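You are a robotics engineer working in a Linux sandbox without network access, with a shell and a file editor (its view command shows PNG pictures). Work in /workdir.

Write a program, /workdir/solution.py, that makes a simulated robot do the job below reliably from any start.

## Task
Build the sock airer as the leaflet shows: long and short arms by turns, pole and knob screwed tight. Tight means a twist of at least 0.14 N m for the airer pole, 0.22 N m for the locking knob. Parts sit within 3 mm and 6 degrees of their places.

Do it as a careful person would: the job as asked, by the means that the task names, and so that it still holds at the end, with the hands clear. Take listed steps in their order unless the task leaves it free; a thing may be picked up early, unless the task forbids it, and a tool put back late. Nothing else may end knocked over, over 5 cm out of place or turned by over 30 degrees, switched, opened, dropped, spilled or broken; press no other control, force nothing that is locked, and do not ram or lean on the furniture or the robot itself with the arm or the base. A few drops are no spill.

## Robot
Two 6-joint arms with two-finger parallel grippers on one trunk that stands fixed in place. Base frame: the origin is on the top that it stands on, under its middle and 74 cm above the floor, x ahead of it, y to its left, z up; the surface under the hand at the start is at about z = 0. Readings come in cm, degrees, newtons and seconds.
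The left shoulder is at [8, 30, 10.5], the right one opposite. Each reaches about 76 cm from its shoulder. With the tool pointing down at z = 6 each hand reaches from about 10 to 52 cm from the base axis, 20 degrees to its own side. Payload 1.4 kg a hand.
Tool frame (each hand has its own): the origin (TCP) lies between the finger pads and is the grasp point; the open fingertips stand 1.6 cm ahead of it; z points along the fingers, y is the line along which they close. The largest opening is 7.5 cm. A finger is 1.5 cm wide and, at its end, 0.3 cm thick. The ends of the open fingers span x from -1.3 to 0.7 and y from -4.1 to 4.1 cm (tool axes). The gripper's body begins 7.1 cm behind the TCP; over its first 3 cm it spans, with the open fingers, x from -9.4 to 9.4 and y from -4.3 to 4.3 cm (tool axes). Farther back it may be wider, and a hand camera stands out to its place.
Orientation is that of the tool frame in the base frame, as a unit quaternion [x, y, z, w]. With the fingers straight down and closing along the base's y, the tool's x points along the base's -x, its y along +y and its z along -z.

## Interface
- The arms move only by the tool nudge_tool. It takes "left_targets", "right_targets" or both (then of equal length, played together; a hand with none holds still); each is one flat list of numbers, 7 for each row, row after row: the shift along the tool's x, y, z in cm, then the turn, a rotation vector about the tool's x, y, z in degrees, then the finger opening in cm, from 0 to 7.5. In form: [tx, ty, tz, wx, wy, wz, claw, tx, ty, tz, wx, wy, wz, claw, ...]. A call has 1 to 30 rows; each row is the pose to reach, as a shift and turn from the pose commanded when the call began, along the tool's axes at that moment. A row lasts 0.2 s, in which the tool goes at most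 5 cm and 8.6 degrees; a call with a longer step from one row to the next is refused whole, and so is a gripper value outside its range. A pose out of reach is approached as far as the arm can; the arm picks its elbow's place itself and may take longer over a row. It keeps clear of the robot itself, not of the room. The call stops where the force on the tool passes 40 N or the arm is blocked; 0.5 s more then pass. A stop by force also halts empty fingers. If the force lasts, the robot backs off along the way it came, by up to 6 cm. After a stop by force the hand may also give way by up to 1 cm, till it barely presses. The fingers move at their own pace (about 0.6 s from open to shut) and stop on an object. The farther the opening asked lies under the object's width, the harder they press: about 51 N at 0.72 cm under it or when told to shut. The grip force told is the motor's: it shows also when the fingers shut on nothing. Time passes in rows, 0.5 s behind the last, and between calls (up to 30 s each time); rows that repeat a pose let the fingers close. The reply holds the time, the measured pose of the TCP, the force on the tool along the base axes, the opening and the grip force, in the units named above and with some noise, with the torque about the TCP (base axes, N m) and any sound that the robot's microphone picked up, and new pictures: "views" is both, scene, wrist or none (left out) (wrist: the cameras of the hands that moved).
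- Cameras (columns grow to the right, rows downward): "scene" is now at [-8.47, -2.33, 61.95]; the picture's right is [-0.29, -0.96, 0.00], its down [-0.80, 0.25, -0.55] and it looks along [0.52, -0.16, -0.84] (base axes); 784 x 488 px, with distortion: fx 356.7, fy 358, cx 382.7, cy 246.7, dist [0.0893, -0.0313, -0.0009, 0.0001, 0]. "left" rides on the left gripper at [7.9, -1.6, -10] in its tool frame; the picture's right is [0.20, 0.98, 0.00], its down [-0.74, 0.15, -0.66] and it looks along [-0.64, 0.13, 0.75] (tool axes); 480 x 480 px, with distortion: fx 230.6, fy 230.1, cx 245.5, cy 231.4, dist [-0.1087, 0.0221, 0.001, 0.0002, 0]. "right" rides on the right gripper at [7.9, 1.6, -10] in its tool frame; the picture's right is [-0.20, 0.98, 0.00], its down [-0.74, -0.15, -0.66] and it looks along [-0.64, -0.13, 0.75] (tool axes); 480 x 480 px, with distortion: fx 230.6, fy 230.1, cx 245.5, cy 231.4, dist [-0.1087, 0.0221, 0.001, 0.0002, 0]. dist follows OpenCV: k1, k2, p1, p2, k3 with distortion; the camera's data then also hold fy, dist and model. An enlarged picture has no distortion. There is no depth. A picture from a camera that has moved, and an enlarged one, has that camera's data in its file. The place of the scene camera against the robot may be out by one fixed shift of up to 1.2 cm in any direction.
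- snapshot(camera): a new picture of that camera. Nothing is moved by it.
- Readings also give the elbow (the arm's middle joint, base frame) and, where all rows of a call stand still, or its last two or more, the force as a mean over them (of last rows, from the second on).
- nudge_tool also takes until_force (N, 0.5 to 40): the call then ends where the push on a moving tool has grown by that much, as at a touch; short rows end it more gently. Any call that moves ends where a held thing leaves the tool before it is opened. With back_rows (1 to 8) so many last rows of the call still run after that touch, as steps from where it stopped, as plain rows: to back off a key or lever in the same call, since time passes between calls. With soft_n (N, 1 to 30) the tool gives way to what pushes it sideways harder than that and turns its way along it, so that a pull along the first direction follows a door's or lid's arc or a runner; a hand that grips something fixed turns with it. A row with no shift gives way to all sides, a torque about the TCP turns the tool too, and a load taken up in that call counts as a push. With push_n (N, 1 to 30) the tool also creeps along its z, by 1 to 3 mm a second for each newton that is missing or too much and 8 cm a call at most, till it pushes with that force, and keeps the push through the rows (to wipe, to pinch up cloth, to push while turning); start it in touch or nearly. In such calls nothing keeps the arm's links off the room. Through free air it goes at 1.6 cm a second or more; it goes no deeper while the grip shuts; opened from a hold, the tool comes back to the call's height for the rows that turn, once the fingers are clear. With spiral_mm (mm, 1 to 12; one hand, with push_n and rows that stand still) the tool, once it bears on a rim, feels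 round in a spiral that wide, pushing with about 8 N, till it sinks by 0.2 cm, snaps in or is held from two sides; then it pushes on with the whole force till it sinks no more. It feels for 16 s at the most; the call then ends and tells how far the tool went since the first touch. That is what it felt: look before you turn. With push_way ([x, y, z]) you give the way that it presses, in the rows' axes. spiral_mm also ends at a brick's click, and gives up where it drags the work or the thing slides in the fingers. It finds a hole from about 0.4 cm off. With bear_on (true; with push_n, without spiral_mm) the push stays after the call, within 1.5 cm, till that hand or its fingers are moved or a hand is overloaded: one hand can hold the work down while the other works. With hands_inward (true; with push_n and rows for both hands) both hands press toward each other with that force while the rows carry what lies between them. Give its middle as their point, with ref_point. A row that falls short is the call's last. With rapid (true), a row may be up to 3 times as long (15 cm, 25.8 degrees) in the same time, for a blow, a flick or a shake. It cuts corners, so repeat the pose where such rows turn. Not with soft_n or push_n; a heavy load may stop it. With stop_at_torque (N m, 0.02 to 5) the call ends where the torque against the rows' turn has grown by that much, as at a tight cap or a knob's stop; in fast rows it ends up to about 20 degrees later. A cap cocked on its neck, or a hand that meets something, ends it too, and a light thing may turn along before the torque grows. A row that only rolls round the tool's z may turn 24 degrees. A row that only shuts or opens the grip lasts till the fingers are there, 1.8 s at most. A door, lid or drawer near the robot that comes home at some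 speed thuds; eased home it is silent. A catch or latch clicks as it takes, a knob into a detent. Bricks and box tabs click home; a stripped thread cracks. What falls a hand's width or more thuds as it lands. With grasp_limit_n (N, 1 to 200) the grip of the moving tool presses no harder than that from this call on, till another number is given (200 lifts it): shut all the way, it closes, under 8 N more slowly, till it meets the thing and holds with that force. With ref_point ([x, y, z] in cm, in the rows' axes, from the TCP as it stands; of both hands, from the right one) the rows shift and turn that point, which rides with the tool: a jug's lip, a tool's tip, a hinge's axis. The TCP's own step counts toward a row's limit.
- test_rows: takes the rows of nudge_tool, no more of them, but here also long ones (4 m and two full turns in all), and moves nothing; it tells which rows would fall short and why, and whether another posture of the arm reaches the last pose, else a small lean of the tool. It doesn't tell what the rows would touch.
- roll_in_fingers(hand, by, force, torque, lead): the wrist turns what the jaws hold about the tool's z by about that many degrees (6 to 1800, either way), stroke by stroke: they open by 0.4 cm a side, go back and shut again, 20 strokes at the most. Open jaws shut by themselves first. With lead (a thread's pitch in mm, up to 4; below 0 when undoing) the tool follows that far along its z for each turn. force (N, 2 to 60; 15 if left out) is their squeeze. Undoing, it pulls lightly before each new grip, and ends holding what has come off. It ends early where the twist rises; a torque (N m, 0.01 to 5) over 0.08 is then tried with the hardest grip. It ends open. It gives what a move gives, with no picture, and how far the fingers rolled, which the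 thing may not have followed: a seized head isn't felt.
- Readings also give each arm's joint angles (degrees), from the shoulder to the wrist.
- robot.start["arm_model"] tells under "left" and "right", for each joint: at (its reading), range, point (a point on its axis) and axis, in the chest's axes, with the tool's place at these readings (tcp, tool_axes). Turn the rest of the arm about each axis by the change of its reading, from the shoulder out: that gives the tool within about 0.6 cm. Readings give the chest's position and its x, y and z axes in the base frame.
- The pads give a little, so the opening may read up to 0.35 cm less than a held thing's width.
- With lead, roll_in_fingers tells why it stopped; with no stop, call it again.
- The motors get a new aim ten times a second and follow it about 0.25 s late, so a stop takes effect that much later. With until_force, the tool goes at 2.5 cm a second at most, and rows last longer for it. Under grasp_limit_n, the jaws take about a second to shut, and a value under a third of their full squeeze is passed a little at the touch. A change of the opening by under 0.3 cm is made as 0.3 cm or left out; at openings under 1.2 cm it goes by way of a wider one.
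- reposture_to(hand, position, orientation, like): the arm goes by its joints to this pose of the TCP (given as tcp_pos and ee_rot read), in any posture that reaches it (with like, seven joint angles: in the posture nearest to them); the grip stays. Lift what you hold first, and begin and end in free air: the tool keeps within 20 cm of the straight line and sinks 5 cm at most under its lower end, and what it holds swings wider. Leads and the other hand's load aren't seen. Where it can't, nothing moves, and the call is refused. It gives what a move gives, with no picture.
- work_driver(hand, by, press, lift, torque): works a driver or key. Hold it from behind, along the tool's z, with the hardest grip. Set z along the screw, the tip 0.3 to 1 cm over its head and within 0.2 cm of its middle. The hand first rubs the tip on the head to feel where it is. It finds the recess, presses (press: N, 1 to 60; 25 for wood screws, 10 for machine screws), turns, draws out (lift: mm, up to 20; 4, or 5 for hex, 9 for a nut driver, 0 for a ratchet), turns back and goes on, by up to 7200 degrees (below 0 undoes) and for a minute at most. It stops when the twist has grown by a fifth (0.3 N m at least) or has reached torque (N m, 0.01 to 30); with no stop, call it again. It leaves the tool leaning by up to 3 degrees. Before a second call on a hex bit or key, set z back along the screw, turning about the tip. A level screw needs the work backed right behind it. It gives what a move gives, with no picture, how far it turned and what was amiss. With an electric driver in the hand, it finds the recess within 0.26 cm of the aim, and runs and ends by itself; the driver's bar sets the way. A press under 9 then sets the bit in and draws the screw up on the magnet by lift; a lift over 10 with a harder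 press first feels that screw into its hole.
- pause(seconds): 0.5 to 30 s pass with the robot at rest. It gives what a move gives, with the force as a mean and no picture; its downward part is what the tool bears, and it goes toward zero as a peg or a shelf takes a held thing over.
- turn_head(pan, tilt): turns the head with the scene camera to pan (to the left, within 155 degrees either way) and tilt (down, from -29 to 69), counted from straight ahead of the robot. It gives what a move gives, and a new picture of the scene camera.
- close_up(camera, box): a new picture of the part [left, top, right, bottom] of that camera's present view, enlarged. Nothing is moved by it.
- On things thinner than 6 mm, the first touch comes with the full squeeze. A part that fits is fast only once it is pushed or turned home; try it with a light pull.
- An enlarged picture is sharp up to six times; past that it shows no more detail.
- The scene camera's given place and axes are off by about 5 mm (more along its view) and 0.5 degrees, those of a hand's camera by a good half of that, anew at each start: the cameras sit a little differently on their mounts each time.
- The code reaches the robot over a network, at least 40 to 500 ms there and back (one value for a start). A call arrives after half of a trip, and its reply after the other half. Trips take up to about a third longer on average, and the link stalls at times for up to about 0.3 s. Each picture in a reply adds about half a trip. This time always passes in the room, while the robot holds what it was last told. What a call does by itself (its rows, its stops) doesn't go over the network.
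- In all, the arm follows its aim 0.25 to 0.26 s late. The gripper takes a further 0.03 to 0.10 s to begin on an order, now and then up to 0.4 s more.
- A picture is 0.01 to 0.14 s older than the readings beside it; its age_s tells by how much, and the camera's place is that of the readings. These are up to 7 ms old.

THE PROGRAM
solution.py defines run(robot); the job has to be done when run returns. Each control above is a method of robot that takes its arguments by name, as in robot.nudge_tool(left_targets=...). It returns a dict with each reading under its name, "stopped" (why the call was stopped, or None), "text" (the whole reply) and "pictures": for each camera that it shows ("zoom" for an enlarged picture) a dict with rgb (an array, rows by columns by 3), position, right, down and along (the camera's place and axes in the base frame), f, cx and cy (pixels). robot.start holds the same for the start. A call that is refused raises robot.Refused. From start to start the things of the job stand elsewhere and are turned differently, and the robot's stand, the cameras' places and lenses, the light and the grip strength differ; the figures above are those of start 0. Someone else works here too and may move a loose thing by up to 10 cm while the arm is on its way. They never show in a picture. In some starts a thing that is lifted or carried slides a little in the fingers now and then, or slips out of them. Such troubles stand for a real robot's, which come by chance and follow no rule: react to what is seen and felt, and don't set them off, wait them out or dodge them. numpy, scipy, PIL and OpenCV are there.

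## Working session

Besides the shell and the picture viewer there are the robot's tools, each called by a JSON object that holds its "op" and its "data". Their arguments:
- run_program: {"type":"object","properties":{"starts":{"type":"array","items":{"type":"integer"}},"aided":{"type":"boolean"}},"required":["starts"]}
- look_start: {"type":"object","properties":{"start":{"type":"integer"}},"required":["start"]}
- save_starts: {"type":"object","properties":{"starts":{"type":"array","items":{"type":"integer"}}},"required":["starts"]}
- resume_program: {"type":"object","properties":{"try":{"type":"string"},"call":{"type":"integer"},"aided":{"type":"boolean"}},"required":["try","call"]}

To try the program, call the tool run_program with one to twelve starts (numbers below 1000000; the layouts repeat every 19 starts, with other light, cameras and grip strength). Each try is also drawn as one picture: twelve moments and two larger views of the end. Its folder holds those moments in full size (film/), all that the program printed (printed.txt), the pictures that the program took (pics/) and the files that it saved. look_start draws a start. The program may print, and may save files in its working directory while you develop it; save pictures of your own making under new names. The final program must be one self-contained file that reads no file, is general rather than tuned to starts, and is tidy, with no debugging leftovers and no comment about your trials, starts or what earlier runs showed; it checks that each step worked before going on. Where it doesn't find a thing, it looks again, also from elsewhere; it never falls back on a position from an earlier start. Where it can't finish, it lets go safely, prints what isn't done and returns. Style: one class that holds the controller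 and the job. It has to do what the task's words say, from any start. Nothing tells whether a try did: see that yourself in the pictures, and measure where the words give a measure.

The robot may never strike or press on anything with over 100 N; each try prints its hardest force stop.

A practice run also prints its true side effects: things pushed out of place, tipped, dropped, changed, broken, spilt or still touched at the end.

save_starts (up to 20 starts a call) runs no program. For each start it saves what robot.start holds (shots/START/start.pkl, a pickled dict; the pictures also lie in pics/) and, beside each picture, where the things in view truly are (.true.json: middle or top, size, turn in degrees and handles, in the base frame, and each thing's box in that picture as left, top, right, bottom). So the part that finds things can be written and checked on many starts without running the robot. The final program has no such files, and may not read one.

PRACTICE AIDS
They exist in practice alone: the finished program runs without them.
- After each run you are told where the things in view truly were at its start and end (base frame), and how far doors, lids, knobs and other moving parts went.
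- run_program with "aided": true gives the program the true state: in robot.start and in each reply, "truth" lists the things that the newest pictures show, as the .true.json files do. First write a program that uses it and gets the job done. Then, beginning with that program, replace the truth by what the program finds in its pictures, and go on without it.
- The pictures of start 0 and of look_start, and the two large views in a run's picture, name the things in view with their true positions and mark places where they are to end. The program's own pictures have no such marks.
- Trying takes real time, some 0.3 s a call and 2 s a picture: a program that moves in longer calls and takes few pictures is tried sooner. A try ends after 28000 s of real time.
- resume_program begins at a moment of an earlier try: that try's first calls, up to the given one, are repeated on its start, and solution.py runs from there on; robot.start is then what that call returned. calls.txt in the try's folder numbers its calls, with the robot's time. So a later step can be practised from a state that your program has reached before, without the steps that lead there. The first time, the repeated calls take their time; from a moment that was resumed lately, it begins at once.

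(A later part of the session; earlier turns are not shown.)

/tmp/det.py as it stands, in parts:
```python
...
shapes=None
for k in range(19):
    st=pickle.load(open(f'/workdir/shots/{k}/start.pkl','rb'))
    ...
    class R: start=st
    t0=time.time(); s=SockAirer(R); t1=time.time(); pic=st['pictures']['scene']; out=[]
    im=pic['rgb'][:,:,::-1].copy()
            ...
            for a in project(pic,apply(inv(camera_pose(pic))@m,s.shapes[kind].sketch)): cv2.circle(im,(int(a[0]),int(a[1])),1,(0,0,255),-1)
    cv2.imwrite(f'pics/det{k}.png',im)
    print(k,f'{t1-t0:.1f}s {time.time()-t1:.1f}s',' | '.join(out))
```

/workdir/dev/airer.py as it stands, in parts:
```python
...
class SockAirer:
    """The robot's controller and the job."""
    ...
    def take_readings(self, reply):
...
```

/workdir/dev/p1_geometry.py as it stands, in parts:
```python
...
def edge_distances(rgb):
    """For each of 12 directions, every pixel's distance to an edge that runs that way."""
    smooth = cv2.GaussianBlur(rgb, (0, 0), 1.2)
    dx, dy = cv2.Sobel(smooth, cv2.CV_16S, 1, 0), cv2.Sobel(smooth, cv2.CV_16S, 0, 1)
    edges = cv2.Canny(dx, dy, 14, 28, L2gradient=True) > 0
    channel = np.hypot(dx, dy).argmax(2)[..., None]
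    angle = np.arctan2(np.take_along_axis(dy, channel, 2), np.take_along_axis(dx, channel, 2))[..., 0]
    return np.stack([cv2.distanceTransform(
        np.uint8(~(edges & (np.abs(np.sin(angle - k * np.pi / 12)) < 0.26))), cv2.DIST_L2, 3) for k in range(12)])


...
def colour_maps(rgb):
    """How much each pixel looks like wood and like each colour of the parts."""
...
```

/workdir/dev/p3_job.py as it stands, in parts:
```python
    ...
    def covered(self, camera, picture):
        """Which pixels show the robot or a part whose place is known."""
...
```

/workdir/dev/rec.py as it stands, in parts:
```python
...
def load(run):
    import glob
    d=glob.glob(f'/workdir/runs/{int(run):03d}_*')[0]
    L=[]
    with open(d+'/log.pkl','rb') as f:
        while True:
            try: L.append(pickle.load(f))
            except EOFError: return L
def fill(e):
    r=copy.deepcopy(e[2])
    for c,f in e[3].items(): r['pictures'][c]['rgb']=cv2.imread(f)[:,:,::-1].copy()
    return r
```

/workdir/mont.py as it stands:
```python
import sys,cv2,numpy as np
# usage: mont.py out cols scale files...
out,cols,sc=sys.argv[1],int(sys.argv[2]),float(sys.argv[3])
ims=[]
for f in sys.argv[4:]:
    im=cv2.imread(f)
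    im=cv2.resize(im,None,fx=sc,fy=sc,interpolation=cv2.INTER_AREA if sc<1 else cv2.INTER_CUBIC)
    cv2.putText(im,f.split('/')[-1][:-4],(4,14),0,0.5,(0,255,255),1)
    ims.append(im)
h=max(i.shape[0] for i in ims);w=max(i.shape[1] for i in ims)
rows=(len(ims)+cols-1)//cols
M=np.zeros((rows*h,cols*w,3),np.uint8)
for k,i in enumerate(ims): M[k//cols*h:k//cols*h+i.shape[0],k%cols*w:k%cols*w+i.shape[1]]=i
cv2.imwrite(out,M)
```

{"op": "run_program", "data": {"starts": [0,1,2,3,4,5,6,7,8,9,10,11], "aided": true}}

```text
start 0: the program ran to its end; ended at 11 s after 5 calls; force stops 0; side effects: none; picture: runs/012_start0/film.png
truly, at the start (base frame, cm): airer hub middle [59.9, 8.7, 1.6], turned 8.0 degrees; long airer arm middle [29.4, 17.6, 3.0], turned 0.0 degrees; long airer arm middle [29.4, 13.2, 3.0], turned 0.0 degrees; long airer arm middle [29.4, 8.8, 3.0], turned 0.0 degrees; long airer arm middle [29.4, 4.4, 3.0], turned 0.0 degrees; short airer arm middle [27.6, -40.4, 3.0], turned 0.0 degrees; short airer arm middle [27.6, -44.8, 3.0], turned 0.0 degrees; short airer arm middle [27.6, -49.2, 3.0], turned 0.0 degrees; short airer arm middle [27.6, -53.6, 3.0], turned 0.0 degrees; hub cover middle [42.6, -1.2, 0.7], turned -16.0 degrees; airer pole middle [47.5, -55.5, 10.4], turned -90.0 degrees; locking knob middle [38.8, -34.1, 1.6], turned -72.0 degrees; airer foot middle [33.0, -18.0, 2.3], turned -90.0 degrees
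truly, at the end (base frame, cm): airer hub middle [59.9, 8.7, 1.6], turned 8.0 degrees; long airer arm middle [29.4, 17.6, 3.0], turned 0.0 degrees; long airer arm middle [29.4, 13.2, 3.0], turned 0.0 degrees; long airer arm middle [29.4, 8.8, 3.0], turned 0.0 degrees; long airer arm middle [29.4, 4.4, 3.0], turned 0.0 degrees; short airer arm middle [27.6, -40.4, 3.0], turned 0.0 degrees; short airer arm middle [27.6, -44.8, 3.0], turned 0.0 degrees; short airer arm middle [27.6, -49.2, 3.0], turned 0.0 degrees; short airer arm middle [27.6, -53.6, 3.0], turned 0.0 degrees; hub cover middle [42.6, -1.2, 0.7], turned -16.0 degrees; airer pole middle [47.5, -55.5, 10.4], turned -90.0 degrees; locking knob middle [38.8, -34.1, 1.6], turned -72.0 degrees
[2]  t=5.8 tcp [ -1.  -68.9  17. ] F [0.7, 5.6, -3.4] T [-0.02, 0.07, 0.0] o 7.49 g 0.1

start 1: the program ran to its end; ended at 10 s after 5 calls; force stops 0; side effects: none; picture: runs/012_start1/film.png
truly, at the start (base frame, cm): airer hub middle [32.0, 27.7, 1.6], turned 15.0 degrees; long airer arm middle [29.4, 17.6, 3.0], turned 0.0 degrees; long airer arm middle [29.4, 13.2, 3.0], turned 0.0 degrees; long airer arm middle [29.4, 8.8, 3.0], turned 0.0 degrees; long airer arm middle [29.4, 4.4, 3.0], turned 0.0 degrees; short airer arm middle [27.6, -40.4, 3.0], turned 0.0 degrees; short airer arm middle [27.6, -44.8, 3.0], turned 0.0 degrees; short airer arm middle [27.6, -49.2, 3.0], turned 0.0 degrees; short airer arm middle [27.6, -53.6, 3.0], turned 0.0 degrees; hub cover middle [53.0, 1.6, 0.7], turned 59.0 degrees; airer pole middle [47.5, -55.5, 10.4], turned -90.0 degrees; locking knob middle [43.0, -31.9, 1.6], turned 154.0 degrees; airer foot middle [33.0, -18.0, 2.3], turned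 -90.0 degrees; leaflet middle [63.4, -27.7, 13.3], turned -85.0 degrees
truly, at the end (base frame, cm): airer hub middle [32.0, 27.7, 1.6], turned 15.0 degrees; long airer arm middle [29.4, 17.6, 3.0], turned 0.0 degrees; long airer arm middle [29.4, 13.2, 3.0], turned 0.0 degrees; long airer arm middle [29.4, 8.8, 3.0], turned 0.0 degrees; long airer arm middle [29.4, 4.4, 3.0], turned 0.0 degrees; short airer arm middle [27.6, -40.4, 3.0], turned 0.0 degrees; short airer arm middle [27.6, -44.8, 3.0], turned 0.0 degrees; short airer arm middle [27.6, -49.2, 3.0], turned 0.0 degrees; short airer arm middle [27.6, -53.6, 3.0], turned 0.0 degrees; hub cover middle [53.0, 1.6, 0.7], turned 59.0 degrees; airer pole middle [47.5, -55.5, 10.4], turned -90.0 degrees; locking knob middle [43.0, -31.9, 1.6], turned 154.0 degrees
[2]  t=5.6 tcp [ -0.97 -68.96  17.08] F [0.6, 6.8, -3.7] T [-0.03, 0.0, 0.04] o 7.49 g 0.1

start 2: the program ran to its end; ended at 11 s after 5 calls; force stops 0; side effects: none; picture: runs/012_start2/film.png
truly, at the start (base frame, cm): airer hub middle [44.3, 13.8, 1.6], turned -62.0 degrees; long airer arm middle [29.4, 17.6, 3.0], turned 0.0 degrees; long airer arm middle [29.4, 13.2, 3.0], turned 0.0 degrees; long airer arm middle [29.4, 8.8, 3.0], turned 0.0 degrees; long airer arm middle [29.4, 4.4, 3.0], turned 0.0 degrees; short airer arm middle [27.6, -40.4, 3.0], turned 0.0 degrees; short airer arm middle [27.6, -44.8, 3.0], turned 0.0 degrees; short airer arm middle [27.6, -49.2, 3.0], turned 0.0 degrees; short airer arm middle [27.6, -53.6, 3.0], turned 0.0 degrees; hub cover middle [39.7, 27.4, 0.7], turned -124.0 degrees; airer pole middle [47.5, -55.5, 10.4], turned -90.0 degrees; locking knob middle [50.9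, -43.9, 2.6], turned 172.0 degrees; airer foot middle [33.0, -18.0, 2.3], turned -90.0 degrees
truly, at the end (base frame, cm): airer hub middle [44.3, 13.8, 1.6], turned -62.0 degrees; long airer arm middle [29.4, 17.6, 3.0], turned 0.0 degrees; long airer arm middle [29.4, 13.2, 3.0], turned 0.0 degrees; long airer arm middle [29.4, 8.8, 3.0], turned 0.0 degrees; long airer arm middle [29.4, 4.4, 3.0], turned 0.0 degrees; short airer arm middle [27.6, -40.4, 3.0], turned 0.0 degrees; short airer arm middle [27.6, -44.8, 3.0], turned 0.0 degrees; short airer arm middle [27.6, -49.2, 3.0], turned 0.0 degrees; hub cover middle [39.7, 27.4, 0.7], turned -124.0 degrees; airer pole middle [47.5, -55.5, 10.4], turned -90.0 degrees; locking knob middle [50.9, -43.9, 2.6], turned 172.0 degrees
[2]  t=5.8 tcp [ -0.95 -68.91  17.02] F [0.6, 6.2, -2.7] T [0.04, -0.01, 0.06] o 7.51 g 0.0

start 3: the program ran to its end; ended at 12 s after 5 calls; force stops 0; side effects: none; picture: runs/012_start3/film.png
truly, at the start (base frame, cm): airer hub middle [43.6, 17.6, 1.6], turned 95.0 degrees; long airer arm middle [29.4, 17.6, 3.0], turned 0.0 degrees; long airer arm middle [29.4, 13.2, 3.0], turned 0.0 degrees; long airer arm middle [29.4, 8.8, 3.0], turned 0.0 degrees; long airer arm middle [29.4, 4.4, 3.0], turned 0.0 degrees; short airer arm middle [27.6, -40.4, 3.0], turned 0.0 degrees; short airer arm middle [27.6, -44.8, 3.0], turned 0.0 degrees; short airer arm middle [27.6, -49.2, 3.0], turned 0.0 degrees; short airer arm middle [27.6, -53.6, 3.0], turned 0.0 degrees; hub cover middle [37.1, -4.0, 0.7], turned 50.0 degrees; airer pole middle [47.5, -55.5, 10.4], turned -90.0 degrees; locking knob middle [52.7, -41.3, 1.6], turned 107.0 degrees; airer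 foot middle [33.0, -18.0, 2.3], turned -90.0 degrees
truly, at the end (base frame, cm): airer hub middle [43.6, 17.6, 1.6], turned 95.0 degrees; long airer arm middle [29.4, 17.6, 3.0], turned 0.0 degrees; long airer arm middle [29.4, 13.2, 3.0], turned 0.0 degrees; long airer arm middle [29.4, 8.8, 3.0], turned 0.0 degrees; long airer arm middle [29.4, 4.4, 3.0], turned 0.0 degrees; short airer arm middle [27.6, -40.4, 3.0], turned 0.0 degrees; short airer arm middle [27.6, -44.8, 3.0], turned 0.0 degrees; short airer arm middle [27.6, -49.2, 3.0], turned 0.0 degrees; short airer arm middle [27.6, -53.6, 3.0], turned 0.0 degrees; hub cover middle [37.1, -4.0, 0.7], turned 50.0 degrees; airer pole middle [47.5, -55.5, 10.4], turned -90.0 degrees; locking knob middle [52.7, -41.3, 1.6], turned 107.0 degrees
[2]  t=6.0 tcp [ -1.01 -68.91  17.02] F [1.4, 6.9, -4.3] T [-0.06, 0.09, 0.0] o 7.49 g 0.0

start 4: the program ran to its end; ended at 12 s after 5 calls; force stops 0; side effects: none; picture: runs/012_start4/film.png
truly, at the start (base frame, cm): airer hub middle [43.2, 9.7, 1.6], turned 16.0 degrees; long airer arm middle [29.4, 17.6, 3.0], turned 0.0 degrees; long airer arm middle [29.4, 13.2, 3.0], turned 0.0 degrees; long airer arm middle [29.4, 8.8, 3.0], turned 0.0 degrees; long airer arm middle [29.4, 4.4, 3.0], turned 0.0 degrees; short airer arm middle [27.6, -40.4, 3.0], turned 0.0 degrees; short airer arm middle [27.6, -44.8, 3.0], turned 0.0 degrees; short airer arm middle [27.6, -49.2, 3.0], turned 0.0 degrees; short airer arm middle [27.6, -53.6, 3.0], turned 0.0 degrees; hub cover middle [32.6, 26.0, 0.7], turned 126.0 degrees; airer pole middle [47.5, -55.5, 10.4], turned -90.0 degrees; locking knob middle [50.1, -38.3, 2.6], turned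 86.0 degrees; airer foot middle [33.0, -18.0, 2.3], turned -90.0 degrees
truly, at the end (base frame, cm): airer hub middle [43.2, 9.7, 1.6], turned 16.0 degrees; long airer arm middle [29.4, 17.6, 3.0], turned 0.0 degrees; long airer arm middle [29.4, 13.2, 3.0], turned 0.0 degrees; long airer arm middle [29.4, 8.8, 3.0], turned 0.0 degrees; long airer arm middle [29.4, 4.4, 3.0], turned 0.0 degrees; short airer arm middle [27.6, -40.4, 3.0], turned 0.0 degrees; short airer arm middle [27.6, -44.8, 3.0], turned 0.0 degrees; short airer arm middle [27.6, -49.2, 3.0], turned 0.0 degrees; short airer arm middle [27.6, -53.6, 3.0], turned 0.0 degrees; hub cover middle [32.6, 26.0, 0.7], turned 126.0 degrees; airer pole middle [47.5, -55.5, 10.4], turned -90.0 degrees; locking knob middle [50.1, -38.3, 2.6], turned 86.0 degrees
[2]  t=5.9 tcp [ -0.92 -68.79  17.04] F [1.6, 6.1, -3.2] T [0.02, 0.03, 0.04] o 7.49 g 0.0

start 5: the program ran to its end; ended at 11 s after 5 calls; force stops 0; side effects: none; picture: runs/012_start5/film.png
truly, at the start (base frame, cm): airer hub middle [33.7, -6.6, 1.6], turned -26.0 degrees; long airer arm middle [24.4, 12.6, 3.0], turned 0.0 degrees; long airer arm middle [24.4, 8.2, 3.0], turned 0.0 degrees; long airer arm middle [24.4, 3.8, 3.0], turned 0.0 degrees; long airer arm middle [24.4, -0.6, 3.0], turned 0.0 degrees; short airer arm middle [22.6, -45.4, 3.0], turned 0.0 degrees; short airer arm middle [22.6, -49.8, 3.0], turned 0.0 degrees; short airer arm middle [22.6, -54.2, 3.0], turned 0.0 degrees; short airer arm middle [22.6, -58.6, 3.0], turned 0.0 degrees; hub cover middle [8.7, -10.7, 0.7], turned -91.0 degrees; airer pole middle [42.5, -60.5, 10.4], turned -90.0 degrees; locking knob middle [33.1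, -43.2, 1.6], turned 92.0 degrees; leaflet middle [53.4, -18.0, 13.3], turned -92.0 degrees; airer foot middle [28.0, -23.0, 2.3], turned -90.0 degrees
truly, at the end (base frame, cm): airer hub middle [33.7, -6.6, 1.6], turned -26.0 degrees; long airer arm middle [24.4, 12.6, 3.0], turned 0.0 degrees; long airer arm middle [24.4, 8.2, 3.0], turned 0.0 degrees; long airer arm middle [24.4, 3.8, 3.0], turned 0.0 degrees; long airer arm middle [24.4, -0.6, 3.0], turned 0.0 degrees; short airer arm middle [22.6, -45.4, 3.0], turned 0.0 degrees; short airer arm middle [22.6, -49.8, 3.0], turned 0.0 degrees; hub cover middle [8.7, -10.7, 0.7], turned -91.0 degrees; locking knob middle [33.1, -43.2, 1.6], turned 92.0 degrees
[2]  t=6.8 tcp [ -1.1  -68.89  17.05] F [-1.8, -6.8, 3.8] T [0.01, -0.04, 0.01] o 7.49 g 0.2

start 6: the program ran to its end; ended at 12 s after 5 calls; force stops 0; side effects: none; picture: runs/012_start6/film.png
truly, at the start (base frame, cm): airer hub middle [41.7, 25.7, 1.6], turned -17.0 degrees; long airer arm middle [29.4, 17.6, 3.0], turned 0.0 degrees; long airer arm middle [29.4, 13.2, 3.0], turned 0.0 degrees; long airer arm middle [29.4, 8.8, 3.0], turned 0.0 degrees; long airer arm middle [29.4, 4.4, 3.0], turned 0.0 degrees; short airer arm middle [27.6, -40.4, 3.0], turned 0.0 degrees; short airer arm middle [27.6, -44.8, 3.0], turned 0.0 degrees; short airer arm middle [27.6, -49.2, 3.0], turned 0.0 degrees; short airer arm middle [27.6, -53.6, 3.0], turned 0.0 degrees; hub cover middle [18.7, -1.7, 0.7], turned 68.0 degrees; airer pole middle [47.5, -55.5, 10.4], turned -90.0 degrees; locking knob middle [47.5, -44.4, 2.6], turned 70.0 degrees; airer foot middle [33.0, -18.0, 2.3], turned -90.0 degrees
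truly, at the end (base frame, cm): airer hub middle [41.7, 25.7, 1.6], turned -17.0 degrees; long airer arm middle [29.4, 17.6, 3.0], turned 0.0 degrees; long airer arm middle [29.4, 13.2, 3.0], turned 0.0 degrees; long airer arm middle [29.4, 8.8, 3.0], turned 0.0 degrees; long airer arm middle [29.4, 4.4, 3.0], turned 0.0 degrees; short airer arm middle [27.6, -40.4, 3.0], turned 0.0 degrees; short airer arm middle [27.6, -44.8, 3.0], turned 0.0 degrees; short airer arm middle [27.6, -49.2, 3.0], turned 0.0 degrees; short airer arm middle [27.6, -53.6, 3.0], turned 0.0 degrees; hub cover middle [18.7, -1.7, 0.7], turned 68.0 degrees; airer pole middle [47.5, -55.5, 10.4], turned -90.0 degrees; locking knob middle [47.5, -44.4, 2.6], turned 70.0 degrees
[2]  t=5.9 tcp [ -0.92 -68.77  16.92] F [1.6, 4.8, -3.7] T [0.03, -0.04, 0.0] o 7.49 g 0.2

start 7: the program ran to its end; ended at 11 s after 5 calls; force stops 0; side effects: none; picture: runs/012_start7/film.png
truly, at the start (base frame, cm): airer hub middle [42.4, -3.1, 1.6], turned -71.0 degrees; long airer arm middle [29.4, 17.6, 3.0], turned 0.0 degrees; long airer arm middle [29.4, 13.2, 3.0], turned 0.0 degrees; long airer arm middle [29.4, 8.8, 3.0], turned 0.0 degrees; long airer arm middle [29.4, 4.4, 3.0], turned 0.0 degrees; short airer arm middle [27.6, -40.4, 3.0], turned 0.0 degrees; short airer arm middle [27.6, -44.8, 3.0], turned 0.0 degrees; short airer arm middle [27.6, -49.2, 3.0], turned 0.0 degrees; short airer arm middle [27.6, -53.6, 3.0], turned 0.0 degrees; hub cover middle [47.7, 13.5, 0.7], turned 171.0 degrees; airer pole middle [47.5, -55.5, 10.4], turned -90.0 degrees; locking knob middle [46.6, -35.0, 1.6], turned 37.0 degrees; airer foot middle [33.0, -18.0, 2.3],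 turned -90.0 degrees
truly, at the end (base frame, cm): airer hub middle [42.4, -3.1, 1.6], turned -71.0 degrees; long airer arm middle [29.4, 17.6, 3.0], turned 0.0 degrees; long airer arm middle [29.4, 13.2, 3.0], turned 0.0 degrees; long airer arm middle [29.4, 8.8, 3.0], turned 0.0 degrees; long airer arm middle [29.4, 4.4, 3.0], turned 0.0 degrees; short airer arm middle [27.6, -40.4, 3.0], turned 0.0 degrees; short airer arm middle [27.6, -44.8, 3.0], turned 0.0 degrees; short airer arm middle [27.6, -49.2, 3.0], turned 0.0 degrees; short airer arm middle [27.6, -53.6, 3.0], turned 0.0 degrees; hub cover middle [47.7, 13.5, 0.7], turned 171.0 degrees; airer pole middle [47.5, -55.5, 10.4], turned -90.0 degrees; locking knob middle [46.6, -35.0, 1.6], turned 37.0 degrees
[2]  t=5.8 tcp [ -0.95 -68.9   16.98] F [1.0, 5.0, -2.2] T [0.03, 0.05, 0.01] o 7.51 g 0.0

start 8: the program ran to its end; ended at 10 s after 5 calls; force stops 0; side effects: none; picture: runs/012_start8/film.png
truly, at the start (base frame, cm): airer hub middle [47.9, -21.8, 1.6], turned -177.0 degrees; long airer arm middle [29.4, 7.6, 3.0], turned 0.0 degrees; long airer arm middle [29.4, 3.2, 3.0], turned 0.0 degrees; long airer arm middle [29.4, -1.2, 3.0], turned 0.0 degrees; long airer arm middle [29.4, -5.6, 3.0], turned 0.0 degrees; short airer arm middle [27.6, -50.4, 3.0], turned 0.0 degrees; short airer arm middle [27.6, -54.8, 3.0], turned 0.0 degrees; short airer arm middle [27.6, -59.2, 3.0], turned 0.0 degrees; short airer arm middle [27.6, -63.6, 3.0], turned 0.0 degrees; hub cover middle [50.0, 2.4, 0.7], turned 124.0 degrees; airer pole middle [47.5, -65.5, 10.4], turned -90.0 degrees; locking knob middle [50.8, -60.4, 2.6], turned -82.0 degrees; airer foot middle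 [33.0, -28.0, 2.3], turned -90.0 degrees
truly, at the end (base frame, cm): airer hub middle [47.9, -21.8, 1.6], turned -177.0 degrees; long airer arm middle [29.4, 7.6, 3.0], turned 0.0 degrees; long airer arm middle [29.4, 3.2, 3.0], turned 0.0 degrees; long airer arm middle [29.4, -1.2, 3.0], turned 0.0 degrees; long airer arm middle [29.4, -5.6, 3.0], turned 0.0 degrees; short airer arm middle [27.6, -50.4, 3.0], turned 0.0 degrees; short airer arm middle [27.6, -54.8, 3.0], turned 0.0 degrees; short airer arm middle [27.6, -59.2, 3.0], turned 0.0 degrees; short airer arm middle [27.6, -63.6, 3.0], turned 0.0 degrees; hub cover middle [50.0, 2.4, 0.7], turned 124.0 degrees; airer pole middle [47.5, -65.5, 10.4], turned -90.0 degrees; locking knob middle [50.8, -60.4, 2.6], turned -82.0 degrees
[2]  t=5.5 tcp [ -0.9  -68.83  16.9 ] F [0.9, 5.0, -2.3] T [0.02, 0.0, 0.04] o 7.5 g 0.0

start 9: the program ran to its end; ended at 13 s after 5 calls; force stops 0; side effects: none; picture: runs/012_start9/film.png
truly, at the start (base frame, cm): airer hub middle [20.2, 15.7, 1.6], turned 176.0 degrees; long airer arm middle [29.4, 7.6, 3.0], turned 0.0 degrees; long airer arm middle [29.4, 3.2, 3.0], turned 0.0 degrees; long airer arm middle [29.4, -1.2, 3.0], turned 0.0 degrees; long airer arm middle [29.4, -5.6, 3.0], turned 0.0 degrees; short airer arm middle [27.6, -50.4, 3.0], turned 0.0 degrees; short airer arm middle [27.6, -54.8, 3.0], turned 0.0 degrees; short airer arm middle [27.6, -59.2, 3.0], turned 0.0 degrees; short airer arm middle [27.6, -63.6, 3.0], turned 0.0 degrees; hub cover middle [33.2, -14.5, 0.7], turned 94.0 degrees; airer pole middle [47.5, -65.5, 10.4], turned -90.0 degrees; locking knob middle [38.5, -54.9, 1.6], turned 31.0 degrees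; airer foot middle [33.0, -28.0, 2.3], turned -90.0 degrees; leaflet middle [58.7, -14.7, 13.3], turned -87.0 degrees
truly, at the end (base frame, cm): airer hub middle [20.2, 15.7, 1.6], turned 176.0 degrees; long airer arm middle [29.4, 7.6, 3.0], turned 0.0 degrees; long airer arm middle [29.4, 3.2, 3.0], turned 0.0 degrees; long airer arm middle [29.4, -1.2, 3.0], turned 0.0 degrees; long airer arm middle [29.4, -5.6, 3.0], turned 0.0 degrees; short airer arm middle [27.6, -50.4, 3.0], turned 0.0 degrees; short airer arm middle [27.6, -54.8, 3.0], turned 0.0 degrees; short airer arm middle [27.6, -59.2, 3.0], turned 0.0 degrees; hub cover middle [33.2, -14.5, 0.7], turned 94.0 degrees; airer pole middle [47.5, -65.5, 10.4], turned -90.0 degrees; locking knob middle [38.5, -54.9, 1.6], turned 31.0 degrees
[2]  t=7.0 tcp [ -1.04 -68.88  17.04] F [-1.4, -5.4, 3.3] T [0.02, -0.01, -0.01] o 7.5 g 0.1

start 10: the program ran to its end; ended at 11 s after 5 calls; force stops 0; side effects: none; picture: runs/012_start10/film.png
truly, at the start (base frame, cm): airer hub middle [50.8, 15.0, 1.6], turned -21.0 degrees; long airer arm middle [29.4, 17.6, 3.0], turned 0.0 degrees; long airer arm middle [29.4, 13.2, 3.0], turned 0.0 degrees; long airer arm middle [29.4, 8.8, 3.0], turned 0.0 degrees; long airer arm middle [29.4, 4.4, 3.0], turned 0.0 degrees; short airer arm middle [27.6, -40.4, 3.0], turned 0.0 degrees; short airer arm middle [27.6, -44.8, 3.0], turned 0.0 degrees; short airer arm middle [27.6, -49.2, 3.0], turned 0.0 degrees; short airer arm middle [27.6, -53.6, 3.0], turned 0.0 degrees; hub cover middle [36.9, -1.3, 0.7], turned 10.0 degrees; airer pole middle [47.5, -55.5, 10.4], turned -90.0 degrees; locking knob middle [50.5, -44.1, 2.6],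 turned 47.0 degrees; airer foot middle [33.0, -18.0, 2.3], turned -90.0 degrees
truly, at the end (base frame, cm): airer hub middle [50.8, 15.0, 1.6], turned -21.0 degrees; long airer arm middle [29.4, 17.6, 3.0], turned 0.0 degrees; long airer arm middle [29.4, 13.2, 3.0], turned 0.0 degrees; long airer arm middle [29.4, 8.8, 3.0], turned 0.0 degrees; long airer arm middle [29.4, 4.4, 3.0], turned 0.0 degrees; short airer arm middle [27.6, -40.4, 3.0], turned 0.0 degrees; short airer arm middle [27.6, -44.8, 3.0], turned 0.0 degrees; short airer arm middle [27.6, -49.2, 3.0], turned 0.0 degrees; short airer arm middle [27.6, -53.6, 3.0], turned 0.0 degrees; hub cover middle [36.9, -1.3, 0.7], turned 10.0 degrees; airer pole middle [47.5, -55.5, 10.4], turned -90.0 degrees; locking knob middle [50.5, -44.1, 2.6], turned 47.0 degrees
[2]  t=5.9 tcp [ -0.91 -68.94  17.01] F [0.8, 5.8, -3.7] T [-0.01, 0.0, 0.03] o 7.49 g 0.1

start 11: the program ran to its end; ended at 10 s after 5 calls; force stops 0; side effects: none; picture: runs/012_start11/film.png
truly, at the start (base frame, cm): airer hub middle [54.6, 17.5, 1.6], turned -70.0 degrees; long airer arm middle [29.4, 17.6, 3.0], turned 0.0 degrees; long airer arm middle [29.4, 13.2, 3.0], turned 0.0 degrees; long airer arm middle [29.4, 8.8, 3.0], turned 0.0 degrees; long airer arm middle [29.4, 4.4, 3.0], turned 0.0 degrees; short airer arm middle [27.6, -40.4, 3.0], turned 0.0 degrees; short airer arm middle [27.6, -44.8, 3.0], turned 0.0 degrees; short airer arm middle [27.6, -49.2, 3.0], turned 0.0 degrees; short airer arm middle [27.6, -53.6, 3.0], turned 0.0 degrees; hub cover middle [43.3, 1.8, 0.7], turned 48.0 degrees; airer pole middle [47.5, -55.5, 10.4], turned -90.0 degrees; locking knob middle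 [45.4, -42.3, 2.6], turned 139.0 degrees; airer foot middle [33.0, -18.0, 2.3], turned -90.0 degrees
truly, at the end (base frame, cm): airer hub middle [54.6, 17.5, 1.6], turned -70.0 degrees; long airer arm middle [29.4, 17.6, 3.0], turned 0.0 degrees; long airer arm middle [29.4, 13.2, 3.0], turned 0.0 degrees; long airer arm middle [29.4, 8.8, 3.0], turned 0.0 degrees; long airer arm middle [29.4, 4.4, 3.0], turned 0.0 degrees; short airer arm middle [27.6, -40.4, 3.0], turned 0.0 degrees; short airer arm middle [27.6, -44.8, 3.0], turned 0.0 degrees; short airer arm middle [27.6, -49.2, 3.0], turned 0.0 degrees; short airer arm middle [27.6, -53.6, 3.0], turned 0.0 degrees; hub cover middle [43.3, 1.8, 0.7], turned 48.0 degrees; airer pole middle [47.5, -55.5, 10.4], turned -90.0 degrees; locking knob middle [45.4, -42.3, 2.6], turned 139.0 degrees
[2]  t=5.6 tcp [ -1.01 -69.    17.05] F [1.4, 7.0, -4.4] T [-0.08, 0.07, -0.02] o 7.49 g 0.1
```

```bash
cd /workdir; python3 - <<'EOF'
s=open('dev/rec.py').read()
s=s.replace("d=glob.glob(f'/workdir/runs/{int(run):03d}_*')[0]","d=glob.glob(f'/workdir/runs/{int(run):03d}_*' if isinstance(run,int) else f'/workdir/runs/{run}')[0]")
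open('dev/rec.py','w').write(s)
s=open('/tmp/det.py').read()
s=s.replace('range(19)','range(12)').replace("s=SockAirer(R); t1=time.time(); pic=st['pictures']['scene']; out=[]","import rec; L=rec.load(f'012_start{k}'); s=SockAirer(R); t1=time.time(); r=rec.fill(L[3]); s.take_readings(r); pic=s.lenses['scene']=r['pictures']['scene']; out=[]")
s=s.replace("cv2.imwrite(f'pics/det{k}.png',im)","mp=colour_maps(pic['rgb']); cv2.imwrite(f'pics/det{k}.png',np.hstack([im,np.uint8(255*np.dstack([mp['blue']+mp['white'],mp['white']+.4*mp['dark'],mp['white']+.4*s.covered('scene',pic)]).clip(0,1))]))")
open('/tmp/det.py','w').write(s)
EOF
python3 /tmp/det.py; python3 mont.py pics/m.png 1 1 pics/det{1,5,9}.png
```

```text
0 0.1s 7.2s lea:0.64/0.63 e99.0 y22 | foo:0.91/0.58 e0.8 | pol:0.64/0.61 e48.2 | hub:0.93/0.59 e1.2 | cov:0.92/0.63 e0.6 | lon:0.70/0.67 e1.0 y180 | lon:0.67/0.63 e1.0 y180 | lon:0.63/0.62 e1.1 y180 | lon:0.62/0.42 e1.1 y180 | sho:0.82/0.79 e28.4 y150 | sho:0.79/0.78 e42.6 y162 | sho:0.78/0.72 e28.0 y144 | sho:0.76/0.73 e25.5 y-96 | kno:0.79/0.00 e0.1
1 0.1s 8.7s lea:0.42/0.41 e11.5 y30 | foo:0.89/0.58 e2.1 | pol:0.66/0.52 e42.8 | hub:0.85/0.67 e1.8 | cov:0.93/0.72 e1.4 | lon:0.65/0.64 e1.3 y180 | lon:0.64/0.61 e1.7 y180 | lon:0.61/0.54 e1.3 y180 | lon:0.54/0.38 e1.3 y180 | sho:0.78/0.76 e14.9 y-78 | sho:0.76/0.75 e32.8 y-30 | sho:0.77/0.75 e31.2 y156 | sho:0.75/0.72 e13.2 y102 | kno:0.73/0.00 e1.0
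2 0.1s 5.4s lea:0.67/0.63 e99.0 y18 | foo:0.93/0.58 e0.3 | pol:0.62/0.50 e2.1 | hub:0.86/0.65 e1.0 | cov:0.88/0.68 e0.8 | lon:0.73/0.72 e0.5 y0 | lon:0.72/0.70 e0.5 y0 | lon:0.70/0.69 e0.4 y180 | lon:0.69/0.48 e0.5 y180 | sho:0.86/0.76 e27.2 y-96 | sho:0.76/0.74 e52.1 y162 | sho:0.77/0.74 e56.4 y144 | sho:0.81/0.74 e59.4 y150 | kno:0.80/0.00 e0.8
3 0.1s 4.9s lea:0.53/0.52 e99.0 y6 | foo:0.93/0.55 e1.2 | pol:0.66/0.60 e1.6 | hub:0.87/0.56 e1.3 | cov:0.86/0.68 e1.4 | lon:0.73/0.69 e1.1 y0 | lon:0.69/0.68 e1.0 y180 | lon:0.68/0.61 e1.1 y0 | lon:0.61/0.44 e1.0 y180 | sho:0.78/0.78 e0.5 y0 | sho:0.78/0.71 e0.5 y0 | sho:0.71/0.70 e0.9 y0 | sho:0.70/0.70 e55.0 y-162 | kno:0.75/0.00 e1.2
4 0.1s 8.6s lea:0.69/0.66 e99.0 y30 | foo:0.93/0.57 e0.8 | pol:0.68/0.68 e42.8 | hub:0.84/0.58 e0.4 | cov:0.88/0.66 e0.5 | lon:0.78/0.70 e0.7 y0 | lon:0.70/0.63 e0.7 y0 | lon:0.63/0.62 e0.7 y0 | lon:0.62/0.48 e0.7 y0 | sho:0.80/0.78 e30.0 y168 | sho:0.81/0.80 e26.8 y-102 | sho:0.75/0.74 e32.8 y156 | sho:0.74/0.72 e1.3 y0 | kno:0.74/0.00 e1.0
5 0.1s 8.8s lea:0.68/0.67 e7.5 y22 | foo:0.90/0.56 e0.8 | pol:0.81/0.69 e61.7 | hub:0.78/0.69 e0.6 | cov:0.74/0.63 e64.4 | lon:0.77/0.77 e0.8 y0 | lon:0.77/0.74 e0.9 y180 | lon:0.74/0.71 e1.3 y180 | lon:0.71/0.47 e0.5 y180 | sho:0.85/0.82 e25.7 y-36 | sho:0.82/0.82 e56.5 y120 | sho:0.91/0.83 e54.5 y180 | sho:0.88/0.82 e50.7 y36 | kno:0.82/0.00 e0.9
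6 0.1s 8.9s lea:0.67/0.64 e99.0 y30 | foo:0.93/0.58 e0.3 | pol:0.76/0.69 e24.5 | hub:0.92/0.57 e0.3 | cov:0.84/0.65 e0.6 | lon:0.72/0.69 e0.7 y180 | lon:0.69/0.65 e0.4 y0 | lon:0.65/0.60 e0.4 y0 | lon:0.60/0.46 e0.5 y0 | sho:0.83/0.77 e44.6 y180 | sho:0.86/0.77 e48.3 y138 | sho:0.77/0.77 e25.9 y168 | sho:0.86/0.84 e27.1 y-96 | kno:0.76/0.00 e0.4
7 0.1s 6.2s lea:0.44/0.44 e99.0 y18 | foo:0.92/0.53 e0.3 | pol:0.56/0.47 e48.2 | hub:0.92/0.65 e0.5 | cov:0.87/0.58 e0.8 | lon:0.68/0.68 e0.4 y180 | lon:0.68/0.60 e0.4 y180 | lon:0.60/0.56 e0.7 y180 | lon:0.56/0.39 e0.4 y180 | sho:0.71/0.66 e43.6 y144 | sho:0.74/0.67 e50.2 y0 | sho:0.66/0.65 e0.9 y0 | sho:0.65/0.64 e0.6 y0 | kno:0.70/0.00 e0.4
8 0.1s 8.4s lea:0.45/0.45 e99.0 y-30 | foo:0.84/0.56 e0.8 | pol:0.54/0.53 e99.0 | hub:0.89/0.59 e0.5 | cov:0.94/0.54 e0.6 | lon:0.57/0.52 e1.0 y0 | lon:0.52/0.47 e1.0 y180 | lon:0.47/0.40 e1.0 y180 | lon:0.40/0.31 e0.5 y180 | sho:0.88/0.83 e55.2 y174 | sho:0.90/0.73 e53.6 y174 | sho:0.82/0.81 e51.7 y180 | sho:0.78/0.73 e45.9 y66 | kno:0.67/0.00 e1.2
9 0.1s 5.9s lea:0.52/0.50 e3.2 y6 | foo:0.78/0.55 e1.3 | pol:0.52/0.48 e99.0 | hub:0.80/0.60 e0.3 | cov:0.88/0.62 e0.8 | lon:0.65/0.59 e0.3 y180 | lon:0.59/0.54 e0.1 y0 | lon:0.54/0.50 e0.5 y180 | lon:0.50/0.34 e0.5 y180 | sho:0.77/0.75 e21.2 y96 | sho:0.76/0.75 e23.7 y96 | sho:0.75/0.75 e20.1 y-84 | sho:0.75/0.72 e2.1 y0 | kno:0.79/0.00 e1.1
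10 0.1s 9.8s lea:0.56/0.53 e99.0 y30 | foo:0.84/0.56 e1.0 | pol:0.68/0.58 e49.7 | hub:0.93/0.59 e0.5 | cov:0.86/0.69 e0.1 | lon:0.71/0.70 e0.4 y0 | lon:0.70/0.65 e0.4 y0 | lon:0.65/0.60 e0.8 y180 | lon:0.60/0.44 e0.8 y180 | sho:0.76/0.76 e14.0 y-78 | sho:0.76/0.75 e27.7 y-84 | sho:0.75/0.74 e41.9 y180 | sho:0.78/0.74 e46.6 y108 | kno:0.75/0.00 e0.6
11 0.1s 9.0s lea:0.66/0.61 e99.0 y30 | foo:0.84/0.58 e0.3 | pol:0.73/0.68 e24.9 | hub:0.96/0.63 e1.2 | cov:0.91/0.62 e0.8 | lon:0.69/0.68 e1.0 y180 | lon:0.68/0.62 e1.0 y180 | lon:0.62/0.57 e0.8 y180 | lon:0.57/0.41 e0.8 y180 | sho:0.78/0.78 e30.7 y-36 | sho:0.79/0.74 e31.3 y156 | sho:0.75/0.74 e33.1 y126 | sho:0.74/0.71 e0.8 y0 | kno:0.76/0.00 e1.0
```

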